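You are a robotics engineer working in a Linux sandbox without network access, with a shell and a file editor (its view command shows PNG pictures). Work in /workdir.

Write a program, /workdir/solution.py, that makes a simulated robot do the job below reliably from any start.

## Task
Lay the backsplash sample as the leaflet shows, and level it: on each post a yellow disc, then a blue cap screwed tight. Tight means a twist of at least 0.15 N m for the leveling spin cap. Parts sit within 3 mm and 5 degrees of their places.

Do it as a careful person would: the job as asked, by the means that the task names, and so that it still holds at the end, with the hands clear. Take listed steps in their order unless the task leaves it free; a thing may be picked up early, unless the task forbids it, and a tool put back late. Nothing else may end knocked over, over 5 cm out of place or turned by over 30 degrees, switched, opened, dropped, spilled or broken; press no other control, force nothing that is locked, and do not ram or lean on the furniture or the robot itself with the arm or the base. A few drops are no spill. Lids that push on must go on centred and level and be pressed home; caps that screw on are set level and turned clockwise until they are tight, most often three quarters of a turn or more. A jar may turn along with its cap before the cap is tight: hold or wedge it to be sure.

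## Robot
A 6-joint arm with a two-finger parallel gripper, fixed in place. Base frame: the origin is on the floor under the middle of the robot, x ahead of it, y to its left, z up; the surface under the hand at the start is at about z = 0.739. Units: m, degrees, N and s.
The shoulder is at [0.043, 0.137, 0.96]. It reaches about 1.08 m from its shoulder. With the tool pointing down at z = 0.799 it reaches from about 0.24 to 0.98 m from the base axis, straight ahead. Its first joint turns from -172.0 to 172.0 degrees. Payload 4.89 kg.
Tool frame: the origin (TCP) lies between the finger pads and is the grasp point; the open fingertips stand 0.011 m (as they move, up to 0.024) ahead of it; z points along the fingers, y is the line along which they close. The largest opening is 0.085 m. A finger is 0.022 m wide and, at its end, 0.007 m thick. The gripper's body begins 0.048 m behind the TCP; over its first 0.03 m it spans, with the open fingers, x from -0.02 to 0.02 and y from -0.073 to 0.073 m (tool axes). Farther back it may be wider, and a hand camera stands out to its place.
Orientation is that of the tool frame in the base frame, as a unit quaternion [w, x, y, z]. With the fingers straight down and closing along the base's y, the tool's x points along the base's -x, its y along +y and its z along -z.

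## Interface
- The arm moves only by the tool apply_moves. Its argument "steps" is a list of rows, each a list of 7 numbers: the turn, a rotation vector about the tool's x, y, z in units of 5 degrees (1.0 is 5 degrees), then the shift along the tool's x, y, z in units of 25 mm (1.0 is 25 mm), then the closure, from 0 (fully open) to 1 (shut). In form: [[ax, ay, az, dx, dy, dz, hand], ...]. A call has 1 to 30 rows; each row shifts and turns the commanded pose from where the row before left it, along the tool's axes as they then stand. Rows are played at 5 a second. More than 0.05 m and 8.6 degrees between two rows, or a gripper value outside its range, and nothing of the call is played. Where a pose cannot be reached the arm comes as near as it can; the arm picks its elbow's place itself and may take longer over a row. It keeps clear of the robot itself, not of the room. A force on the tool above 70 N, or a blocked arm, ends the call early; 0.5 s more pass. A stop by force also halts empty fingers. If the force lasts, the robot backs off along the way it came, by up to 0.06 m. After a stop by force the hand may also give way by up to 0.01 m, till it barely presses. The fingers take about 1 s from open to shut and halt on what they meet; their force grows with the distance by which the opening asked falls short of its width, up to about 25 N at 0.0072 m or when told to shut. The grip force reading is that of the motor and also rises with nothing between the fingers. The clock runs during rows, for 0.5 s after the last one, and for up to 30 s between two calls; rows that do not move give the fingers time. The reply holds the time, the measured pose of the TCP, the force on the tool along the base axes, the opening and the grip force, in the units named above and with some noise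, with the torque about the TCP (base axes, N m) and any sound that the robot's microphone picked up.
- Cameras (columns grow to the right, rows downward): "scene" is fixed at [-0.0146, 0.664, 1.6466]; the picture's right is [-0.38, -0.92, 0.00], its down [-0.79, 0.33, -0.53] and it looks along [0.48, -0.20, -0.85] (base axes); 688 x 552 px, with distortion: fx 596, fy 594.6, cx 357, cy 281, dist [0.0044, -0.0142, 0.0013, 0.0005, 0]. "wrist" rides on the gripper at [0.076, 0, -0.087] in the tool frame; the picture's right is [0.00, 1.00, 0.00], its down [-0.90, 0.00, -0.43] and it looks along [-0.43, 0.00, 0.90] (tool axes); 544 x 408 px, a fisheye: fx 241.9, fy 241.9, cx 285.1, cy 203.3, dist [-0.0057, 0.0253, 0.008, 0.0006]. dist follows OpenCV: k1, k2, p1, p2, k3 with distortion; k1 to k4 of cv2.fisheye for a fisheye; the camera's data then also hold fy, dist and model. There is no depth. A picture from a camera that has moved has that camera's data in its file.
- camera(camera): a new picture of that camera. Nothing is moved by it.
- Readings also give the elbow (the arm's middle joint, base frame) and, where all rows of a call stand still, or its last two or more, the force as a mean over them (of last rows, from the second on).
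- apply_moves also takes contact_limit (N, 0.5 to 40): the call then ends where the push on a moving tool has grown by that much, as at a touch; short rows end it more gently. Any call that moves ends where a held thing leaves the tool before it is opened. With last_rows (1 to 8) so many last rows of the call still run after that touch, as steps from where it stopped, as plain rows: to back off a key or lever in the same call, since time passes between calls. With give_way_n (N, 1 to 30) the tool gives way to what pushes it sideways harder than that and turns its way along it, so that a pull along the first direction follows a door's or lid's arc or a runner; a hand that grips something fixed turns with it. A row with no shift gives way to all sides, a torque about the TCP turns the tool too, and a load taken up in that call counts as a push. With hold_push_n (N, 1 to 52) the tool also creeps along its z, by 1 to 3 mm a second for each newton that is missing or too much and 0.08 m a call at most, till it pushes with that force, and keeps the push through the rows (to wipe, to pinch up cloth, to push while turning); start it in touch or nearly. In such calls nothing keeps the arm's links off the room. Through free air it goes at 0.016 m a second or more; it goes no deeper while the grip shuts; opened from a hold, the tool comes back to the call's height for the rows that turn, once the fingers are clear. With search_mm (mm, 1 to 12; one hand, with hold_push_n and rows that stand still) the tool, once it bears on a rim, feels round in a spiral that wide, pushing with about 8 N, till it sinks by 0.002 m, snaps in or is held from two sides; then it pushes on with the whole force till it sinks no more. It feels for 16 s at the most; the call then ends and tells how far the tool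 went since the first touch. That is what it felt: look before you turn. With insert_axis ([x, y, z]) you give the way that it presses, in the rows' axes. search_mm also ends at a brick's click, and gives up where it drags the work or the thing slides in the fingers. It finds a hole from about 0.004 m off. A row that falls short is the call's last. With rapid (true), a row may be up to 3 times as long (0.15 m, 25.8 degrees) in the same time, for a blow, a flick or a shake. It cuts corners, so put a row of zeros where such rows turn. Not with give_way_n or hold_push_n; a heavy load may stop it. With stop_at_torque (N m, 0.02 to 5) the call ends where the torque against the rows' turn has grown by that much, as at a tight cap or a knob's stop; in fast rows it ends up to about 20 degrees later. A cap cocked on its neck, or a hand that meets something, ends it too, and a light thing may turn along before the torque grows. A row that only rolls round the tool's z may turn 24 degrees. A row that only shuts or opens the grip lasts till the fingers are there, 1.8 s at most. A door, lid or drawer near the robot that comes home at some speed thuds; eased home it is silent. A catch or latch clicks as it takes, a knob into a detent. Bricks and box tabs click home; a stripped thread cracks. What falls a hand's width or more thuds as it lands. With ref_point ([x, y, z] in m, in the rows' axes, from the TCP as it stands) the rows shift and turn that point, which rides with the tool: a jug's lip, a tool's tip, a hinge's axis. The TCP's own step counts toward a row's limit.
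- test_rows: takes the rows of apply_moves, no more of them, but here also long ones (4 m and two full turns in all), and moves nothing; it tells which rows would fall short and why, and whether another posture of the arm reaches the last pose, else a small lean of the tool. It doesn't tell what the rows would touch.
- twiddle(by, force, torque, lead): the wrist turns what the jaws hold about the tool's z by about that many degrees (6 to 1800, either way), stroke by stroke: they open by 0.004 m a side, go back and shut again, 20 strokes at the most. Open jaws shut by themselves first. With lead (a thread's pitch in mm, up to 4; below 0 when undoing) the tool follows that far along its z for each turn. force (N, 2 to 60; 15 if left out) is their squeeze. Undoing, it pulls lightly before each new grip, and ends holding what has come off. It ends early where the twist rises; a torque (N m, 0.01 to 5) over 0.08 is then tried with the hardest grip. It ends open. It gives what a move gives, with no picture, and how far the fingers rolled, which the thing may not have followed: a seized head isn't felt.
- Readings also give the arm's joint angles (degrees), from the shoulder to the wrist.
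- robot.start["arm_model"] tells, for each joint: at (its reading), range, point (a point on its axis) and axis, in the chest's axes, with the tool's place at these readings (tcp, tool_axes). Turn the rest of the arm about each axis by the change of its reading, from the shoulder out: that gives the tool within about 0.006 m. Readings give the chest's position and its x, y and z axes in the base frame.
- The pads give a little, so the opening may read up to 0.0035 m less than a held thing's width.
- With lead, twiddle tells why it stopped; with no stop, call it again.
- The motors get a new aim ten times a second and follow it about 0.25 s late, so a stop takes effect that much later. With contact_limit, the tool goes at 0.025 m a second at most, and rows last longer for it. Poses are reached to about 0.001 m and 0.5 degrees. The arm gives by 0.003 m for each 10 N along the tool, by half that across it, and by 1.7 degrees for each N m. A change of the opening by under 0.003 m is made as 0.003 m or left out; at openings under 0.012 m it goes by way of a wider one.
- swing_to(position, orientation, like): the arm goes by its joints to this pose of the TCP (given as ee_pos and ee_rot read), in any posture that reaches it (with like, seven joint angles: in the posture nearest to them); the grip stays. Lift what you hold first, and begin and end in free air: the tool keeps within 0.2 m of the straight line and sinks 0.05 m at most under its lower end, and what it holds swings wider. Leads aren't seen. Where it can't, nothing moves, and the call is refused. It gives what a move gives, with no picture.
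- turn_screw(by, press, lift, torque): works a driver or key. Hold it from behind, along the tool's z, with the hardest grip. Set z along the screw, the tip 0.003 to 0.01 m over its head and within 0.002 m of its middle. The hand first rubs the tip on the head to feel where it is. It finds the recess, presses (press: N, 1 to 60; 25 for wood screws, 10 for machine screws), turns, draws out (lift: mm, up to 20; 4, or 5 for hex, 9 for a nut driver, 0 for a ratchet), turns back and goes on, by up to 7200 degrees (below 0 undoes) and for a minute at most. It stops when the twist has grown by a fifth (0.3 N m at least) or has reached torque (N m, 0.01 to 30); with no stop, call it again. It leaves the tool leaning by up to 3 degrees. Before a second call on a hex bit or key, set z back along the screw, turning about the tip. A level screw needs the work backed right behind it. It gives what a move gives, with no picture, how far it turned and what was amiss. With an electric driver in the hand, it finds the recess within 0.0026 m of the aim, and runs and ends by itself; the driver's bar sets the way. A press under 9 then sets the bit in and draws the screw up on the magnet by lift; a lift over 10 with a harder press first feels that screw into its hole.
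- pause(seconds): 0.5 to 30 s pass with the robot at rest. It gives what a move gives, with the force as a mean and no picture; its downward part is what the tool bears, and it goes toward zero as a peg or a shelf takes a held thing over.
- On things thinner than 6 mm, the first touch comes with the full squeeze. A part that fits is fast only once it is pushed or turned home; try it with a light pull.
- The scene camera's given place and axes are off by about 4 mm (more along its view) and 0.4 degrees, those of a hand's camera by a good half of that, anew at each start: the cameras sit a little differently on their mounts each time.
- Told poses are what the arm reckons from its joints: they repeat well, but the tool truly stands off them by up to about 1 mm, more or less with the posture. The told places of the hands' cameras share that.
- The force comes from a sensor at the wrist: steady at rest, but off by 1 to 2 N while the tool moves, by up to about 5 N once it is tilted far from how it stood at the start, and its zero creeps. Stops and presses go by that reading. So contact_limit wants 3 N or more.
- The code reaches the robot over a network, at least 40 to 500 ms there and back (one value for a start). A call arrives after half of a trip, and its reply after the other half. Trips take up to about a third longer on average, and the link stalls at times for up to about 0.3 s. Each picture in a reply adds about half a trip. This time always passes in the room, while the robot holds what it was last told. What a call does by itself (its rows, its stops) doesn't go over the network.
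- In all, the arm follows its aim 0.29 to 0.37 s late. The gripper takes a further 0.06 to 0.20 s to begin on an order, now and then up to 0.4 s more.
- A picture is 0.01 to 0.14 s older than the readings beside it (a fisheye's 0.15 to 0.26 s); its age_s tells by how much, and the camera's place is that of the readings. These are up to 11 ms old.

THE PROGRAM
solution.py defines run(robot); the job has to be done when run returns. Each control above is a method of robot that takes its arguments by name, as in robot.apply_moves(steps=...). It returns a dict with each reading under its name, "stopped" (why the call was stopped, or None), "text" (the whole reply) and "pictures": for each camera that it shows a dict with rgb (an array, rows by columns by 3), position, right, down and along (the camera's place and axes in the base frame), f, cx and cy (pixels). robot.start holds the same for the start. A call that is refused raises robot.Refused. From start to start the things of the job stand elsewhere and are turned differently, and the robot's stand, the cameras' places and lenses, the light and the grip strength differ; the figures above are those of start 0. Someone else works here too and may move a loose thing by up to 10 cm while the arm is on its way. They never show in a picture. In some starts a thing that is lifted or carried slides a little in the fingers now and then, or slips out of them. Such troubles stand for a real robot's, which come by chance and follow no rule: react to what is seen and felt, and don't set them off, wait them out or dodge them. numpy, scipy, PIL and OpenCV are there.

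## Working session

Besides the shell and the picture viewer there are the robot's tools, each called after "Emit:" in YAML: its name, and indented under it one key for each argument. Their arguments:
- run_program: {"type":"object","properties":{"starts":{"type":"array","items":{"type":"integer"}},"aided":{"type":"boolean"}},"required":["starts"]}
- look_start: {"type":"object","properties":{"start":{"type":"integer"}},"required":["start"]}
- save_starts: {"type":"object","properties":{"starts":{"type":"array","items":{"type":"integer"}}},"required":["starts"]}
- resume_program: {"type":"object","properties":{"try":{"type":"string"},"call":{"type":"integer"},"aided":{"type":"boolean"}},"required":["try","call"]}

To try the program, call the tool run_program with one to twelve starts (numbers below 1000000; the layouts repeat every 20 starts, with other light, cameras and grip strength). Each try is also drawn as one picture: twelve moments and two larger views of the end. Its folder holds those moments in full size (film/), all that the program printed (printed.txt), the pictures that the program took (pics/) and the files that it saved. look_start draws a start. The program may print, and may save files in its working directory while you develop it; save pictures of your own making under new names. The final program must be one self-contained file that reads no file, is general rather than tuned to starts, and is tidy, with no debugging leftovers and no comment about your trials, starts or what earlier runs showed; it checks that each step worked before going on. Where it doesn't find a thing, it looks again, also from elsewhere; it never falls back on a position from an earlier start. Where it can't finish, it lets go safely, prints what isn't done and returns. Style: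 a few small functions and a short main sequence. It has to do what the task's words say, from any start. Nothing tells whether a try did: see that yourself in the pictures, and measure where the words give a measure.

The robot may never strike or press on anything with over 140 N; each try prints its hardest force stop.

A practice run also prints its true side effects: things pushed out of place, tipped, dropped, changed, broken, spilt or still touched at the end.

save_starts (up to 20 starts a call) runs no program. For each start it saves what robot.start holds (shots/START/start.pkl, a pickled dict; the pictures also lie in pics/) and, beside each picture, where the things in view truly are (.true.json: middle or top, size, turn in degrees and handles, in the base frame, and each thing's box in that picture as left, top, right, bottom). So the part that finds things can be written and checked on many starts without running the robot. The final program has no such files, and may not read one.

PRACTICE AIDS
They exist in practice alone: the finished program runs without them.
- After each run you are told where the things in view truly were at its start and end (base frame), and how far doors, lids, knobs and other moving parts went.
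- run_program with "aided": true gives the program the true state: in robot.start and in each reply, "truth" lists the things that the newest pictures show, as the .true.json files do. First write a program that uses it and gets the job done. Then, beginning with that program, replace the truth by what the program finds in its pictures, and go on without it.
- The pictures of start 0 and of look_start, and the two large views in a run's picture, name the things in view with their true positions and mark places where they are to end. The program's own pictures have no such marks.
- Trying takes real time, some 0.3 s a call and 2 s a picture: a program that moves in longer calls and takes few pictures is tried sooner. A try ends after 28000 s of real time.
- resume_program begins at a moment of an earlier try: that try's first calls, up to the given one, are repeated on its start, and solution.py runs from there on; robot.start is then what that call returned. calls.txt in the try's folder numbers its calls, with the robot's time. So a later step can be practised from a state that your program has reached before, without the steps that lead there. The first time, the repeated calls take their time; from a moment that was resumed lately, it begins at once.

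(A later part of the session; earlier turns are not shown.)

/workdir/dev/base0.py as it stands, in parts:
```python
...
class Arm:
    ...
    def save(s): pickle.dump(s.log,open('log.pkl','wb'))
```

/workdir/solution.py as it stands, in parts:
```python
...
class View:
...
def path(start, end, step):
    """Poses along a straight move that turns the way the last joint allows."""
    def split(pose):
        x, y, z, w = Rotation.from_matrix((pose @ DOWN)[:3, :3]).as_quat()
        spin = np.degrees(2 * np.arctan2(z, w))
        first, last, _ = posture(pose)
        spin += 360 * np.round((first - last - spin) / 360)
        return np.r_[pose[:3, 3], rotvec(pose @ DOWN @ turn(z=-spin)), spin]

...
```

Emit:
run_program:
  starts: [134,145,146,147,148,149,150,151,152,153,154,155]
  aided: false

```text
start 134: the program ran to its end; ended at 972 s after 476 calls; force stops 0; side effects: none; picture: runs/029_start134/film.png
truly, at the start (base frame, m): slim white tile middle [0.298, 0.589, 0.771], turned -51.0 degrees; slim white tile middle [0.652, 0.155, 0.771], turned -51.0 degrees; green half tile middle [0.757, 0.279, 0.771], turned -51.0 degrees; slim green tile middle [0.36, 0.64, 0.771], turned -51.0 degrees; green half tile middle [0.819, 0.33, 0.771], turned -51.0 degrees; slim white tile middle [0.422, 0.69, 0.771], turned -51.0 degrees; slim white tile middle [0.714, 0.206, 0.771], turned -51.0 degrees; brown liner tile middle [0.473, 0.731, 0.773], turned -51.0 degrees; brown liner tile middle [0.511, 0.763, 0.773], turned -51.0 degrees; glaze shield disc middle [0.231, 0.695, 0.768], turned -51.0 degrees; glaze shield disc middle [0.289, 0.743, 0.768], turned -51.0 degrees; glaze shield disc middle [0.347, 0.79, 0.768], turned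 -51.0 degrees; glaze shield disc middle [0.405, 0.838, 0.768], turned -51.0 degrees; leveling spin cap middle [0.708, 0.058, 0.769], turned 27.0 degrees; leveling spin cap middle [0.801, 0.115, 0.769], turned -51.0 degrees; leveling spin cap middle [0.871, 0.185, 0.769], turned -143.0 degrees
truly, at the end (base frame, m): slim white tile middle [0.44, 0.443, 0.775], turned -51.0 degrees; slim white tile middle [0.537, 0.325, 0.775], turned -51.0 degrees; green half tile middle [0.457, 0.506, 0.775], turned -51.0 degrees; slim green tile middle [0.53, 0.416, 0.775], turned -51.0 degrees; green half tile middle [0.602, 0.328, 0.775], turned -51.0 degrees; slim white tile middle [0.522, 0.509, 0.775], turned -51.0 degrees; slim white tile middle [0.619, 0.39, 0.775], turned -51.0 degrees; brown liner tile middle [0.552, 0.534, 0.777], turned -51.0 degrees; brown liner tile middle [0.649, 0.415, 0.777], turned -51.0 degrees; glaze shield disc middle [0.437, 0.489, 0.782], turned -39.0 degrees; glaze shield disc middle [0.527, 0.463, 0.782], turned -40.0 degrees; glaze shield disc middle [0.533, 0.371, 0.782], turned -37.0 degrees; glaze shield disc middle [0.622, 0.344, 0.782], turned -41.0 degrees; leveling spin cap middle [0.437, 0.489, 0.795], turned 92.0 degrees; leveling spin cap middle [0.533, 0.37, 0.795], turned 12.0 degrees; leveling spin cap middle [0.526, 0.463, 0.795], turned -75.0 degrees
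The sample is laid and its caps are tight.

start 145: the program ran to its end; ended at 980 s after 502 calls; force stops 0; side effects: none; picture: runs/029_start145/film.png
truly, at the start (base frame, m): slim white tile middle [0.124, 0.575, 0.762], turned -40.0 degrees; slim white tile middle [0.552, 0.214, 0.762], turned -40.0 degrees; green half tile middle [0.632, 0.356, 0.762], turned -40.0 degrees; slim green tile middle [0.176, 0.637, 0.762], turned -40.0 degrees; green half tile middle [0.684, 0.417, 0.762], turned -40.0 degrees; slim white tile middle [0.227, 0.698, 0.762], turned -40.0 degrees; slim white tile middle [0.603, 0.275, 0.762], turned -40.0 degrees; brown liner tile middle [0.269, 0.747, 0.764], turned -40.0 degrees; brown liner tile middle [0.301, 0.786, 0.764], turned -40.0 degrees; glaze shield disc middle [0.038, 0.668, 0.759], turned -40.0 degrees; glaze shield disc middle [0.087, 0.725, 0.759], turned -40.0 degrees; glaze shield disc middle [0.135, 0.782, 0.759], turned -40.0 degrees; glaze shield disc middle [0.183, 0.839, 0.759], turned -40.0 degrees; leveling spin cap middle [0.637, 0.114, 0.76], turned -13.0 degrees; leveling spin cap middle [0.705, 0.202, 0.76], turned -40.0 degrees; leveling spin cap middle [0.783, 0.289, 0.76], turned -153.0 degrees
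truly, at the end (base frame, m): slim white tile middle [0.476, 0.44, 0.766], turned -40.0 degrees; slim white tile middle [0.407, 0.359, 0.766], turned -40.0 degrees; green half tile middle [0.295, 0.523, 0.766], turned -40.0 degrees; slim green tile middle [0.383, 0.449, 0.766], turned -40.0 degrees; green half tile middle [0.47, 0.375, 0.766], turned -40.0 degrees; slim white tile middle [0.29, 0.457, 0.766], turned -40.0 degrees; slim white tile middle [0.359, 0.539, 0.766], turned -40.0 degrees; brown liner tile middle [0.383, 0.568, 0.768], turned -40.0 degrees; brown liner tile middle [0.5, 0.469, 0.768], turned -40.0 degrees; glaze shield disc middle [0.278, 0.501, 0.773], turned -37.0 degrees; glaze shield disc middle [0.372, 0.494, 0.773], turned -35.0 degrees; glaze shield disc middle [0.395, 0.403, 0.773], turned -34.0 degrees; glaze shield disc middle [0.487, 0.394, 0.773], turned -35.0 degrees; leveling spin cap middle [0.395, 0.404, 0.786], turned 59.0 degrees; leveling spin cap middle [0.278, 0.502, 0.786], turned 29.0 degrees; leveling spin cap middle [0.371, 0.493, 0.786], turned -93.0 degrees
The sample is laid and its caps are tight.

start 146: the program ran to its end; ended at 1147 s after 614 calls; force stops 0; side effects: none; picture: runs/029_start146/film.png
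truly, at the start (base frame, m): slim white tile middle [0.194, 0.569, 0.773], turned -45.0 degrees; slim white tile middle [0.593, 0.175, 0.773], turned -45.0 degrees; green half tile middle [0.684, 0.31, 0.773], turned -45.0 degrees; slim green tile middle [0.25, 0.626, 0.773], turned -45.0 degrees; green half tile middle [0.74, 0.367, 0.773], turned -45.0 degrees; slim white tile middle [0.306, 0.683, 0.773], turned -45.0 degrees; slim white tile middle [0.649, 0.232, 0.773], turned -45.0 degrees; brown liner tile middle [0.352, 0.729, 0.775], turned -45.0 degrees; brown liner tile middle [0.387, 0.764, 0.775], turned -45.0 degrees; glaze shield disc middle [0.116, 0.667, 0.77], turned -45.0 degrees; glaze shield disc middle [0.168, 0.721, 0.77], turned -45.0 degrees; glaze shield disc middle [0.221, 0.774, 0.77], turned -45.0 degrees; glaze shield disc middle [0.274, 0.827, 0.77], turned -45.0 degrees; leveling spin cap middle [0.585, 0.073, 0.759], turned 50.0 degrees; leveling spin cap middle [0.754, 0.174, 0.771], turned 144.0 degrees; leveling spin cap middle [0.767, 0.288, 0.771], turned 29.0 degrees
truly, at the end (base frame, m): slim white tile middle [0.351, 0.439, 0.777], turned -45.0 degrees; slim white tile middle [0.459, 0.331, 0.777], turned -45.0 degrees; green half tile middle [0.361, 0.503, 0.777], turned -45.0 degrees; slim green tile middle [0.442, 0.422, 0.777], turned -45.0 degrees; green half tile middle [0.524, 0.342, 0.777], turned -45.0 degrees; slim white tile middle [0.426, 0.514, 0.777], turned -45.0 degrees; slim white tile middle [0.534, 0.406, 0.777], turned -45.0 degrees; brown liner tile middle [0.561, 0.433, 0.779], turned -45.0 degrees; brown liner tile middle [0.452, 0.54, 0.779], turned -45.0 degrees; glaze shield disc middle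 [0.342, 0.484, 0.784], turned -45.0 degrees; glaze shield disc middle [0.434, 0.468, 0.784], turned -45.0 degrees; glaze shield disc middle [0.45, 0.376, 0.784], turned -45.0 degrees; glaze shield disc middle [0.542, 0.36, 0.784], turned -31.0 degrees; leveling spin cap middle [0.543, 0.36, 0.797], turned 120.0 degrees; leveling spin cap middle [0.434, 0.468, 0.797], turned -148.0 degrees; leveling spin cap middle [0.342, 0.484, 0.797], turned 85.0 degrees
Looking again: the board is not where it seemed to be
Looking again: nothing looks like the board
Trying again: a part slipped out of the fingers
Trying again: a part slipped out of the fingers
Trying again: something is in the fingers' way at a liner
Trying again: a liner is not where it was seen
Trying again: a liner needs a straighter grip
Trying again: a liner needs a straighter grip
Trying again: a liner is not where it was seen
The sample is laid and its caps are tight.

start 147: the program ran to its end; ended at 1045 s after 512 calls; force stops 0; side effects: none; picture: runs/029_start147/film.png
truly, at the start (base frame, m): slim white tile middle [0.263, 0.606, 0.768], turned -39.0 degrees; slim white tile middle [0.699, 0.255, 0.768], turned -39.0 degrees; green half tile middle [0.776, 0.398, 0.768], turned -39.0 degrees; slim green tile middle [0.313, 0.669, 0.768], turned -39.0 degrees; green half tile middle [0.826, 0.461, 0.768], turned -39.0 degrees; slim white tile middle [0.363, 0.731, 0.768], turned -39.0 degrees; slim white tile middle [0.749, 0.317, 0.768], turned -39.0 degrees; brown liner tile middle [0.404, 0.781, 0.77], turned -39.0 degrees; brown liner tile middle [0.435, 0.82, 0.77], turned -39.0 degrees; glaze shield disc middle [0.175, 0.696, 0.765], turned -39.0 degrees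; glaze shield disc middle [0.222, 0.755, 0.765], turned -39.0 degrees; glaze shield disc middle [0.269, 0.813, 0.765], turned -39.0 degrees; glaze shield disc middle [0.316, 0.872, 0.765], turned -39.0 degrees; leveling spin cap middle [0.829, 0.217, 0.766], turned 69.0 degrees; leveling spin cap middle [0.868, 0.391, 0.766], turned -11.0 degrees; leveling spin cap middle [0.921, 0.315, 0.766], turned -66.0 degrees
truly, at the end (base frame, m): slim white tile middle [0.432, 0.492, 0.772], turned -39.0 degrees; slim white tile middle [0.551, 0.396, 0.772], turned -39.0 degrees; green half tile middle [0.435, 0.557, 0.772], turned -39.0 degrees; slim green tile middle [0.524, 0.486, 0.772], turned -39.0 degrees; green half tile middle [0.614, 0.413, 0.772], turned -39.0 degrees; slim white tile middle [0.498, 0.575, 0.772], turned -39.0 degrees; slim white tile middle [0.617, 0.479, 0.772], turned -39.0 degrees; brown liner tile middle [0.522, 0.605, 0.774], turned -39.0 degrees; brown liner tile middle [0.641, 0.508, 0.774], turned -39.0 degrees; glaze shield disc middle [0.418, 0.537, 0.779], turned -32.0 degrees; glaze shield disc middle [0.511, 0.53, 0.779], turned -32.0 degrees; glaze shield disc middle [0.537, 0.441, 0.779], turned -21.0 degrees; glaze shield disc middle [0.63, 0.434, 0.779], turned -20.0 degrees; leveling spin cap middle [0.511, 0.53, 0.792], turned 146.0 degrees; leveling spin cap middle [0.418, 0.537, 0.792], turned 53.0 degrees; leveling spin cap middle [0.537, 0.441, 0.792], turned -2.0 degrees
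Trying again: a cap is not where it was seen
Trying again: a cap needs a straighter grip
The sample is laid and its caps are tight.

start 148: the program ran to its end; ended at 1267 s after 549 calls; force stops 0; side effects: none; picture: runs/029_start148/film.png
truly, at the start (base frame, m): slim white tile middle [0.087, 0.597, 0.766], turned -39.0 degrees; slim white tile middle [0.524, 0.247, 0.766], turned -39.0 degrees; green half tile middle [0.601, 0.391, 0.766], turned -39.0 degrees; slim green tile middle [0.137, 0.66, 0.766], turned -39.0 degrees; green half tile middle [0.651, 0.453, 0.766], turned -39.0 degrees; slim white tile middle [0.187, 0.722, 0.766], turned -39.0 degrees; slim white tile middle [0.574, 0.31, 0.766], turned -39.0 degrees; brown liner tile middle [0.228, 0.773, 0.768], turned -39.0 degrees; brown liner tile middle [0.259, 0.812, 0.768], turned -39.0 degrees; glaze shield disc middle [-0.001, 0.687, 0.763], turned -39.0 degrees; glaze shield disc middle [0.046, 0.746, 0.763], turned -39.0 degrees; glaze shield disc middle [0.092, 0.804, 0.763], turned -39.0 degrees; glaze shield disc middle [0.139, 0.863, 0.763], turned -39.0 degrees; leveling spin cap middle [0.614, 0.109, 0.758], turned -83.0 degrees; leveling spin cap middle [0.708, 0.376, 0.764], turned -121.0 degrees; leveling spin cap middle [0.835, 0.386, 0.759], turned 103.0 degrees
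truly, at the end (base frame, m): slim white tile middle [0.256, 0.484, 0.77], turned -39.0 degrees; slim white tile middle [0.376, 0.388, 0.77], turned -39.0 degrees; green half tile middle [0.26, 0.549, 0.77], turned -38.0 degrees; slim green tile middle [0.349, 0.477, 0.77], turned -39.0 degrees; green half tile middle [0.438, 0.405, 0.77], turned -39.0 degrees; slim white tile middle [0.323, 0.567, 0.77], turned -39.0 degrees; slim white tile middle [0.442, 0.47, 0.77], turned -39.0 degrees; brown liner tile middle [0.347, 0.596, 0.772], turned -39.0 degrees; brown liner tile middle [0.466, 0.5, 0.772], turned -39.0 degrees; glaze shield disc middle [0.244, 0.529, 0.777], turned -49.0 degrees; glaze shield disc middle [0.336, 0.522, 0.777], turned -32.0 degrees; glaze shield disc middle [0.363, 0.432, 0.777], turned -24.0 degrees; glaze shield disc middle [0.456, 0.425, 0.777], turned -26.0 degrees; leveling spin cap middle [0.362, 0.433, 0.789], turned 66.0 degrees; leveling spin cap middle [0.243, 0.529, 0.79], turned -59.0 degrees; leveling spin cap middle [0.456, 0.426, 0.789], turned -83.0 degrees
Trying again: a cap needs a straighter grip
Trying again: a cap needs a straighter grip
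The sample is laid and its caps are tight.

start 149: the program ran to its end; ended at 987 s after 512 calls; force stops 0; side effects: none; picture: runs/029_start149/film.png
truly, at the start (base frame, m): slim white tile middle [0.291, 0.649, 0.764], turned -49.0 degrees; slim white tile middle [0.66, 0.227, 0.764], turned -49.0 degrees; green half tile middle [0.761, 0.355, 0.764], turned -49.0 degrees; slim green tile middle [0.351, 0.702, 0.764], turned -49.0 degrees; green half tile middle [0.821, 0.408, 0.764], turned -49.0 degrees; slim white tile middle [0.412, 0.754, 0.764], turned -49.0 degrees; slim white tile middle [0.72, 0.28, 0.764], turned -49.0 degrees; brown liner tile middle [0.46, 0.797, 0.767], turned -49.0 degrees; brown liner tile middle [0.498, 0.83, 0.767], turned -49.0 degrees; glaze shield disc middle [0.22, 0.753, 0.761], turned -49.0 degrees; glaze shield disc middle [0.277, 0.802, 0.761], turned -49.0 degrees; glaze shield disc middle [0.333, 0.852, 0.761], turned -49.0 degrees; glaze shield disc middle [0.389, 0.901, 0.761], turned -49.0 degrees; leveling spin cap middle [0.725, 0.112, 0.762], turned 171.0 degrees; leveling spin cap middle [0.835, 0.309, 0.762], turned -47.0 degrees; leveling spin cap middle [0.945, 0.31, 0.762], turned 144.0 degrees
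truly, at the end (base frame, m): slim white tile middle [0.438, 0.507, 0.768], turned -49.0 degrees; slim white tile middle [0.538, 0.392, 0.768], turned -49.0 degrees; green half tile middle [0.452, 0.571, 0.768], turned -49.0 degrees; slim green tile middle [0.528, 0.485, 0.768], turned -49.0 degrees; green half tile middle [0.603, 0.398, 0.768], turned -49.0 degrees; slim white tile middle [0.517, 0.577, 0.768], turned -49.0 degrees; slim white tile middle [0.618, 0.462, 0.768], turned -49.0 degrees; brown liner tile middle [0.546, 0.602, 0.771], turned -49.0 degrees; brown liner tile middle [0.647, 0.487, 0.771], turned -49.0 degrees; glaze shield disc middle [0.433, 0.553, 0.775], turned -54.0 degrees; glaze shield disc middle [0.523, 0.53, 0.775], turned -37.0 degrees; glaze shield disc middle [0.533, 0.438, 0.775], turned -36.0 degrees; glaze shield disc middle [0.623, 0.414, 0.775], turned -54.0 degrees; leveling spin cap middle [0.523, 0.53, 0.788], turned -126.0 degrees; leveling spin cap middle [0.432, 0.553, 0.788], turned 4.0 degrees; leveling spin cap middle [0.624, 0.415, 0.788], turned -166.0 degrees
Trying again: a liner needs a straighter grip
The sample is laid and its caps are tight.

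start 150: the program ran to its end; ended at 1091 s after 504 calls; force stops 0; side effects: none; picture: runs/029_start150/film.png
truly, at the start (base frame, m): slim white tile middle [0.207, 0.567, 0.766], turned -50.0 degrees; slim white tile middle [0.57, 0.14, 0.766], turned -50.0 degrees; green half tile middle [0.672, 0.267, 0.766], turned -50.0 degrees; slim green tile middle [0.268, 0.618, 0.766], turned -50.0 degrees; green half tile middle [0.733, 0.318, 0.766], turned -50.0 degrees; slim white tile middle [0.329, 0.67, 0.766], turned -50.0 degrees; slim white tile middle [0.63, 0.192, 0.766], turned -50.0 degrees; brown liner tile middle [0.378, 0.712, 0.768], turned -50.0 degrees; brown liner tile middle [0.416, 0.745, 0.768], turned -50.0 degrees; glaze shield disc middle [0.137, 0.672, 0.763], turned -50.0 degrees; glaze shield disc middle [0.194, 0.72, 0.763], turned -50.0 degrees; glaze shield disc middle [0.251, 0.769, 0.763], turned -50.0 degrees; glaze shield disc middle [0.309, 0.817, 0.763], turned -50.0 degrees; leveling spin cap middle [0.674, 0.016, 0.759], turned -166.0 degrees; leveling spin cap middle [0.744, 0.107, 0.764], turned 37.0 degrees; leveling spin cap middle [0.871, 0.204, 0.764], turned 20.0 degrees
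truly, at the end (base frame, m): slim white tile middle [0.351, 0.424, 0.77], turned -50.0 degrees; slim white tile middle [0.45, 0.306, 0.77], turned -50.0 degrees; green half tile middle [0.367, 0.486, 0.77], turned -50.0 degrees; slim green tile middle [0.441, 0.399, 0.77], turned -50.0 degrees; green half tile middle [0.515, 0.312, 0.77], turned -50.0 degrees; slim white tile middle [0.432, 0.491, 0.77], turned -50.0 degrees; slim white tile middle [0.531, 0.375, 0.77], turned -50.0 degrees; brown liner tile middle [0.461, 0.516, 0.772], turned -50.0 degrees; brown liner tile middle [0.56, 0.4, 0.772], turned -50.0 degrees; glaze shield disc middle [0.346, 0.469, 0.777], turned -55.0 degrees; glaze shield disc middle [0.437, 0.446, 0.777], turned -56.0 degrees; glaze shield disc middle [0.445, 0.352, 0.777], turned -34.0 degrees; glaze shield disc middle [0.535, 0.328, 0.777], turned -38.0 degrees; leveling spin cap middle [0.437, 0.445, 0.79], turned -71.0 degrees; leveling spin cap middle [0.347, 0.47, 0.79], turned 101.0 degrees; leveling spin cap middle [0.446, 0.353, 0.79], turned 83.0 degrees
The sample is laid and its caps are tight.

start 151: the program ran to its end; ended at 958 s after 502 calls; force stops 0; side effects: none; picture: runs/029_start151/film.png
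truly, at the start (base frame, m): slim white tile middle [0.226, 0.607, 0.766], turned -40.0 degrees; slim white tile middle [0.656, 0.248, 0.766], turned -40.0 degrees; green half tile middle [0.735, 0.39, 0.766], turned -40.0 degrees; slim green tile middle [0.277, 0.669, 0.766], turned -40.0 degrees; green half tile middle [0.787, 0.452, 0.766], turned -40.0 degrees; slim white tile middle [0.329, 0.73, 0.766], turned -40.0 degrees; slim white tile middle [0.707, 0.31, 0.766], turned -40.0 degrees; brown liner tile middle [0.37, 0.78, 0.768], turned -40.0 degrees; brown liner tile middle [0.402, 0.818, 0.768], turned -40.0 degrees; glaze shield disc middle [0.14, 0.699, 0.763], turned -40.0 degrees; glaze shield disc middle [0.188, 0.756, 0.763], turned -40.0 degrees; glaze shield disc middle [0.236, 0.814, 0.763], turned -40.0 degrees; glaze shield disc middle [0.284, 0.871, 0.763], turned -40.0 degrees; leveling spin cap middle [0.726, 0.109, 0.752], turned 40.0 degrees; leveling spin cap middle [0.832, 0.211, 0.76], turned 159.0 degrees; leveling spin cap middle [0.873, 0.371, 0.764], turned 132.0 degrees
truly, at the end (base frame, m): slim white tile middle [0.393, 0.49, 0.77], turned -40.0 degrees; slim white tile middle [0.511, 0.392, 0.77], turned -40.0 degrees; green half tile middle [0.398, 0.555, 0.77], turned -40.0 degrees; slim green tile middle [0.486, 0.482, 0.77], turned -40.0 degrees; green half tile middle [0.574, 0.408, 0.77], turned -40.0 degrees; slim white tile middle [0.461, 0.571, 0.77], turned -40.0 degrees; slim white tile middle [0.578, 0.473, 0.77], turned -40.0 degrees; brown liner tile middle [0.485, 0.601, 0.772], turned -40.0 degrees; brown liner tile middle [0.603, 0.503, 0.772], turned -40.0 degrees; glaze shield disc middle [0.38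, 0.534, 0.777], turned -34.0 degrees; glaze shield disc middle [0.473, 0.526, 0.777], turned -34.0 degrees; glaze shield disc middle [0.498, 0.436, 0.777], turned -34.0 degrees; glaze shield disc middle [0.591, 0.428, 0.777], turned -21.0 degrees; leveling spin cap middle [0.498, 0.437, 0.79], turned 115.0 degrees; leveling spin cap middle [0.591, 0.428, 0.79], turned -127.0 degrees; leveling spin cap middle [0.381, 0.535, 0.79], turned -169.0 degrees
Trying again: a cap needs a straighter grip
The sample is laid and its caps are tight.

start 152: the program ran to its end; ended at 994 s after 481 calls; force stops 0; side effects: none; picture: runs/029_start152/film.png
truly, at the start (base frame, m): slim white tile middle [0.251, 0.525, 0.763], turned -43.0 degrees; slim white tile middle [0.663, 0.146, 0.763], turned -43.0 degrees; green half tile middle [0.749, 0.284, 0.763], turned -43.0 degrees; slim green tile middle [0.305, 0.584, 0.763], turned -43.0 degrees; green half tile middle [0.804, 0.343, 0.763], turned -43.0 degrees; slim white tile middle [0.359, 0.643, 0.763], turned -43.0 degrees; slim white tile middle [0.717, 0.205, 0.763], turned -43.0 degrees; brown liner tile middle [0.404, 0.691, 0.765], turned -43.0 degrees; brown liner tile middle [0.437, 0.727, 0.765], turned -43.0 degrees; glaze shield disc middle [0.169, 0.621, 0.76], turned -43.0 degrees; glaze shield disc middle [0.22, 0.676, 0.76], turned -43.0 degrees; glaze shield disc middle [0.271, 0.731, 0.76], turned -43.0 degrees; glaze shield disc middle [0.322, 0.786, 0.76], turned -43.0 degrees; leveling spin cap middle [0.707, 0.027, 0.749], turned -49.0 degrees; leveling spin cap middle [0.836, 0.119, 0.761], turned 85.0 degrees; leveling spin cap middle [0.817, 0.235, 0.761], turned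 -120.0 degrees
truly, at the end (base frame, m): slim white tile middle [0.412, 0.4, 0.767], turned -43.0 degrees; slim white tile middle [0.525, 0.297, 0.767], turned -43.0 degrees; green half tile middle [0.42, 0.465, 0.767], turned -43.0 degrees; slim green tile middle [0.504, 0.387, 0.767], turned -43.0 degrees; green half tile middle [0.589, 0.31, 0.767], turned -43.0 degrees; slim white tile middle [0.484, 0.478, 0.767], turned -43.0 degrees; slim white tile middle [0.596, 0.375, 0.767], turned -43.0 degrees; brown liner tile middle [0.51, 0.507, 0.769], turned -43.0 degrees; brown liner tile middle [0.623, 0.402, 0.769], turned -43.0 degrees; glaze shield disc middle [0.401, 0.446, 0.774], turned -40.0 degrees; glaze shield disc middle [0.494, 0.433, 0.774], turned -29.0 degrees; glaze shield disc middle [0.514, 0.342, 0.774], turned -27.0 degrees; glaze shield disc middle [0.606, 0.329, 0.774], turned -28.0 degrees; leveling spin cap middle [0.494, 0.433, 0.787], turned 39.0 degrees; leveling spin cap middle [0.514, 0.342, 0.787], turned 158.0 degrees; leveling spin cap middle [0.402, 0.446, 0.787], turned -62.0 degrees
The sample is laid and its caps are tight.

start 153: the program ran to its end; ended at 1014 s after 498 calls; force stops 0; side effects: none; picture: runs/029_start153/film.png
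truly, at the start (base frame, m): slim white tile middle [0.214, 0.575, 0.77], turned -45.0 degrees; slim white tile middle [0.613, 0.182, 0.77], turned -45.0 degrees; green half tile middle [0.704, 0.317, 0.77], turned -45.0 degrees; slim green tile middle [0.271, 0.632, 0.77], turned -45.0 degrees; green half tile middle [0.76, 0.374, 0.77], turned -45.0 degrees; slim white tile middle [0.327, 0.689, 0.77], turned -45.0 degrees; slim white tile middle [0.669, 0.239, 0.77], turned -45.0 degrees; brown liner tile middle [0.372, 0.736, 0.772], turned -45.0 degrees; brown liner tile middle [0.407, 0.771, 0.772], turned -45.0 degrees; glaze shield disc middle [0.136, 0.674, 0.767], turned -45.0 degrees; glaze shield disc middle [0.189, 0.727, 0.767], turned -45.0 degrees; glaze shield disc middle [0.241, 0.781, 0.767], turned -45.0 degrees; glaze shield disc middle [0.294, 0.834, 0.767], turned -45.0 degrees; leveling spin cap middle [0.63, 0.052, 0.756], turned 137.0 degrees; leveling spin cap middle [0.845, 0.232, 0.768], turned 63.0 degrees; leveling spin cap middle [0.881, 0.33, 0.768], turned 40.0 degrees
truly, at the end (base frame, m): slim white tile middle [0.371, 0.445, 0.774], turned -45.0 degrees; slim white tile middle [0.48, 0.337, 0.774], turned -45.0 degrees; green half tile middle [0.381, 0.509, 0.774], turned -45.0 degrees; slim green tile middle [0.463, 0.429, 0.774], turned -45.0 degrees; green half tile middle [0.544, 0.348, 0.774], turned -45.0 degrees; slim white tile middle [0.446, 0.521, 0.774], turned -44.0 degrees; slim white tile middle [0.555, 0.413, 0.774], turned -45.0 degrees; brown liner tile middle [0.472, 0.548, 0.776], turned -45.0 degrees; brown liner tile middle [0.581, 0.44, 0.776], turned -45.0 degrees; glaze shield disc middle [0.363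, 0.491, 0.781], turned -46.0 degrees; glaze shield disc middle [0.454, 0.474, 0.781], turned -45.0 degrees; glaze shield disc middle [0.471, 0.383, 0.781], turned -45.0 degrees; glaze shield disc middle [0.562, 0.366, 0.781], turned -31.0 degrees; leveling spin cap middle [0.471, 0.383, 0.794], turned -138.0 degrees; leveling spin cap middle [0.563, 0.367, 0.794], turned 119.0 degrees; leveling spin cap middle [0.455, 0.475, 0.794], turned 93.0 degrees
The sample is laid and its caps are tight.

start 154: the program ran to its end; ended at 1126 s after 486 calls; force stops 0; side effects: none; picture: runs/029_start154/film.png
truly, at the start (base frame, m): slim white tile middle [0.298, 0.589, 0.769], turned -51.0 degrees; slim white tile middle [0.652, 0.155, 0.769], turned -51.0 degrees; green half tile middle [0.757, 0.279, 0.769], turned -51.0 degrees; slim green tile middle [0.36, 0.64, 0.769], turned -51.0 degrees; green half tile middle [0.819, 0.33, 0.769], turned -51.0 degrees; slim white tile middle [0.422, 0.69, 0.769], turned -51.0 degrees; slim white tile middle [0.714, 0.206, 0.769], turned -51.0 degrees; brown liner tile middle [0.473, 0.731, 0.772], turned -51.0 degrees; brown liner tile middle [0.511, 0.763, 0.772], turned -51.0 degrees; glaze shield disc middle [0.231, 0.695, 0.766], turned -51.0 degrees; glaze shield disc middle [0.289, 0.743, 0.766], turned -51.0 degrees; glaze shield disc middle [0.347, 0.79, 0.766], turned -51.0 degrees; glaze shield disc middle [0.405, 0.838, 0.766], turned -51.0 degrees; leveling spin cap middle [0.708, 0.058, 0.767], turned 27.0 degrees; leveling spin cap middle [0.801, 0.115, 0.767], turned -51.0 degrees; leveling spin cap middle [0.871, 0.185, 0.767], turned -143.0 degrees
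truly, at the end (base frame, m): slim white tile middle [0.44, 0.443, 0.773], turned -51.0 degrees; slim white tile middle [0.537, 0.324, 0.773], turned -51.0 degrees; green half tile middle [0.457, 0.506, 0.773], turned -51.0 degrees; slim green tile middle [0.53, 0.416, 0.773], turned -51.0 degrees; green half tile middle [0.602, 0.328, 0.773], turned -51.0 degrees; slim white tile middle [0.522, 0.509, 0.773], turned -51.0 degrees; slim white tile middle [0.619, 0.391, 0.773], turned -51.0 degrees; brown liner tile middle [0.552, 0.533, 0.776], turned -51.0 degrees; brown liner tile middle [0.648, 0.415, 0.776], turned -51.0 degrees; glaze shield disc middle [0.436, 0.489, 0.78], turned -39.0 degrees; glaze shield disc middle [0.526, 0.464, 0.78], turned -40.0 degrees; glaze shield disc middle [0.533, 0.37, 0.78], turned -39.0 degrees; glaze shield disc middle [0.622, 0.345, 0.78], turned -41.0 degrees; leveling spin cap middle [0.436, 0.489, 0.793], turned 91.0 degrees; leveling spin cap middle [0.533, 0.37, 0.793], turned 14.0 degrees; leveling spin cap middle [0.526, 0.463, 0.793], turned -78.0 degrees
The sample is laid and its caps are tight.

start 155: the program ran to its end; ended at 1015 s after 511 calls; force stops 0; side effects: none; picture: runs/029_start155/film.png
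truly, at the start (base frame, m): slim white tile middle [0.269, 0.58, 0.772], turned -50.0 degrees; slim white tile middle [0.626, 0.148, 0.772], turned -50.0 degrees; green half tile middle [0.73, 0.273, 0.772], turned -50.0 degrees; slim green tile middle [0.331, 0.631, 0.772], turned -50.0 degrees; green half tile middle [0.792, 0.324, 0.772], turned -50.0 degrees; slim white tile middle [0.393, 0.682, 0.772], turned -50.0 degrees; slim white tile middle [0.687, 0.199, 0.772], turned -50.0 degrees; brown liner tile middle [0.443, 0.723, 0.775], turned -50.0 degrees; brown liner tile middle [0.481, 0.755, 0.775], turned -50.0 degrees; glaze shield disc middle [0.201, 0.686, 0.769], turned -50.0 degrees; glaze shield disc middle [0.259, 0.733, 0.769], turned -50.0 degrees; glaze shield disc middle [0.317, 0.781, 0.769], turned -50.0 degrees; glaze shield disc middle [0.375, 0.829, 0.769], turned -50.0 degrees; leveling spin cap middle [0.608, 0.026, 0.758], turned 140.0 degrees; leveling spin cap middle [0.799, 0.223, 0.77], turned -120.0 degrees; leveling spin cap middle [0.89, 0.232, 0.77], turned 161.0 degrees
truly, at the end (base frame, m): slim white tile middle [0.412, 0.434, 0.776], turned -50.0 degrees; slim white tile middle [0.509, 0.316, 0.776], turned -50.0 degrees; green half tile middle [0.428, 0.497, 0.776], turned -50.0 degrees; slim green tile middle [0.502, 0.409, 0.776], turned -51.0 degrees; green half tile middle [0.575, 0.32, 0.776], turned -50.0 degrees; slim white tile middle [0.494, 0.502, 0.776], turned -50.0 degrees; slim white tile middle [0.591, 0.384, 0.776], turned -50.0 degrees; brown liner tile middle [0.523, 0.526, 0.779], turned -50.0 degrees; brown liner tile middle [0.621, 0.408, 0.779], turned -50.0 degrees; glaze shield disc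 middle [0.408, 0.48, 0.783], turned -58.0 degrees; glaze shield disc middle [0.497, 0.454, 0.783], turned -39.0 degrees; glaze shield disc middle [0.505, 0.362, 0.783], turned -40.0 degrees; glaze shield disc middle [0.595, 0.337, 0.783], turned -38.0 degrees; leveling spin cap middle [0.595, 0.337, 0.796], turned -140.0 degrees; leveling spin cap middle [0.408, 0.48, 0.796], turned -56.0 degrees; leveling spin cap middle [0.498, 0.455, 0.796], turned -133.0 degrees
Trying again: a cap needs a straighter grip
The sample is laid and its caps are tight.
```

```bash
cd /workdir && ls runs/029_start146 runs/029_start146/film; cmp solution.py bak/clean_v5.py && echo same; python3 -c "
from PIL import Image
print(Image.open('runs/029_start146/film.png').size)"
```

```text
runs/029_start146:
calls.txt
film
film.png
pics
printed.txt
solution.py

runs/029_start146/film:
00_0s.png
01_38s.png
02_92s.png
03_134s.png
04_195s.png
05_272s.png
06_376s.png
07_524s.png
08_722s.png
09_848s.png
10_998s.png
11_1147s.png
same
(1280, 1000)
```

View /workdir/runs/029_start146/film.png

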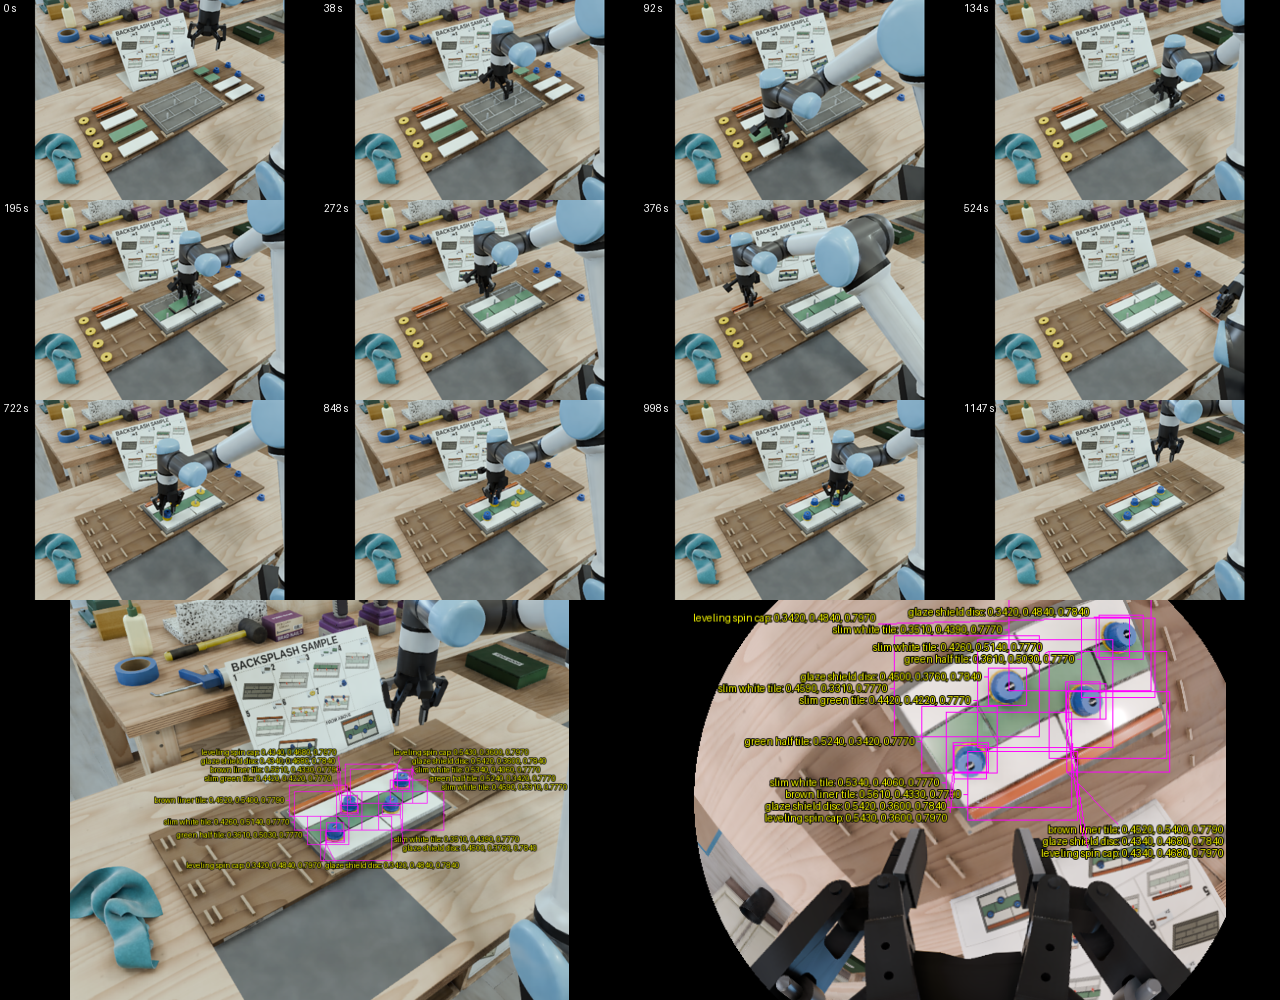

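```bash
cd /workdir && python3 -c "
from PIL import Image, ImageDraw
import glob
S=[134]+list(range(145,156))
W,H=480,300
o=Image.new('RGB',(W*3,H*4))
for i,s in enumerate(S):
    f=sorted(glob.glob(f'runs/029_start{s}/film/11_*'))[0]
    im=Image.open(f).convert('RGB'); w,h=im.size
    c=im.crop((int(w*.25),int(h*.3),int(w*.25)+384,int(h*.3)+240)).resize((W,H),Image.LANCZOS)
    ImageDraw.Draw(c).text((4,4),str(s),fill='red')
    o.paste(c,(i%3*W,i//3*H))
o.save('tmp/ends29.png')"; tail -n 12 runs/029_start146/calls.txt | cut -c1-250
```

```text
603 1131.7 s apply_moves
604 1133.0 s apply_moves
605 1134.2 s apply_moves
606 1135.5 s apply_moves
607 1136.7 s apply_moves
608 1138.0 s apply_moves
609 1139.2 s apply_moves
610 1140.5 s apply_moves
611 1141.7 s apply_moves
612 1143.3 s apply_moves
613 1145.0 s apply_moves
614 1147.5 s apply_moves
```

View /workdir/tmp/ends29.png

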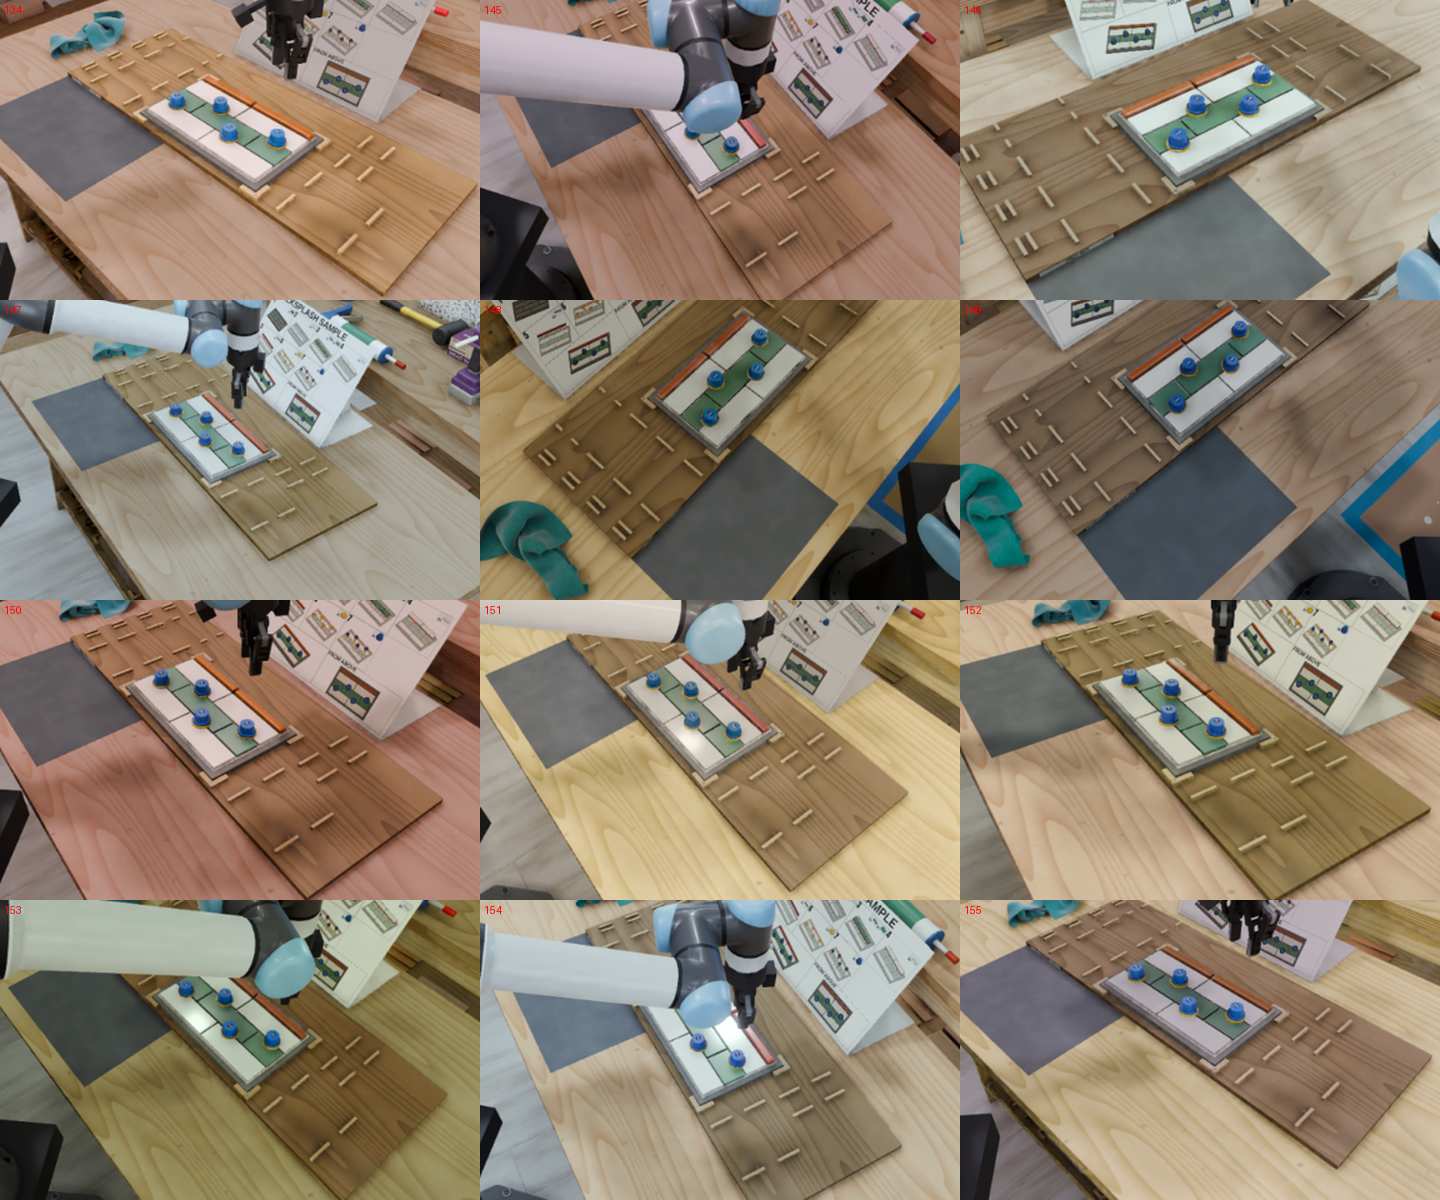

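```bash
cd /workdir && cat > tmp/m29.py <<'E'
import sys; sys.path.insert(0,'/workdir')
import numpy as np, solution as s
E={134:(-51,"440 443 537 325 457 506 530 416 602 328 522 509 619 390 552 534 649 415 437 489 527 463 533 371 622 344 437 489 533 370 526 463"),
145:(-40,"476 440 407 359 295 523 383 449 470 375 290 457 359 539 383 568 500 469 278 501 372 494 395 403 487 394 395 404 278 502 371 493"),
146:(-45,"351 439 459 331 361 503 442 422 524 342 426 514 534 406 561 433 452 540 342 484 434 468 450 376 542 360 543 360 434 468 342 484"),
147:(-39,"432 492 551 396 435 557 524 486 614 413 498 575 617 479 522 605 641 508 418 537 511 530 537 441 630 434 511 530 418 537 537 441"),
148:(-39,"256 484 376 388 260 549 349 477 438 405 323 567 442 470 347 596 466 500 244 529 336 522 363 432 456 425 362 433 243 529 456 426"),
149:(-49,"438 507 538 392 452 571 528 485 603 398 517 577 618 462 546 602 647 487 433 553 523 530 533 438 623 414 523 530 432 553 624 415"),
150:(-50,"351 424 450 306 367 486 441 399 515 312 432 491 531 375 461 516 560 400 346 469 437 446 445 352 535 328 437 445 347 470 446 353"),
151:(-40,"393 490 511 392 398 555 486 482 574 408 461 571 578 473 485 601 603 503 380 534 473 526 498 436 591 428 498 437 591 428 381 535"),
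152:(-43,"412 400 525 297 420 465 504 387 589 310 484 478 596 375 510 507 623 402 401 446 494 433 514 342 606 329 494 433 514 342 402 446"),
153:(-45,"371 445 480 337 381 509 463 429 544 348 446 521 555 413 472 548 581 440 363 491 454 474 471 383 562 366 471 383 563 367 455 475"),
154:(-51,"440 443 537 324 457 506 530 416 602 328 522 509 619 391 552 533 648 415 436 489 526 464 533 370 622 345 436 489 533 370 526 463"),
155:(-50,"412 434 509 316 428 497 502 409 575 320 494 502 591 384 523 526 621 408 408 480 497 454 505 362 595 337 595 337 408 480 498 455")}
P=np.array([p[:2,3] for _,p,_ in s.LEAFLET])@[1000,1000j]
for n,(a,t) in E.items():
    z=np.array(t.split(),float).reshape(-1,2)@[1,1j]; r=np.exp(1j*np.radians(a)); o=z[9:13].mean()-r*P[9:13].mean()
    m=P[np.abs(((z-o)/r)[:,None]-P).argmin(1)]
    r=np.vdot(m-m.mean(),z-z.mean()); r/=abs(r)
    print(n,'places',len(set(m[:13])),'worst mm %.1f'%np.abs(z-z.mean()-r*(m-m.mean())).max())
E
python3 tmp/m29.py; cmp solution.py runs/029_start155/solution.py && echo "solution.py is the tested file"
```

```text
134 places 13 worst mm 1.1
145 places 13 worst mm 1.3
146 places 13 worst mm 0.9
147 places 13 worst mm 0.7
148 places 13 worst mm 1.0
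149 places 13 worst mm 1.3
150 places 13 worst mm 0.9
151 places 13 worst mm 0.9
152 places 13 worst mm 1.0
153 places 13 worst mm 1.2
154 places 13 worst mm 0.9
155 places 13 worst mm 1.2
solution.py is the tested file
```

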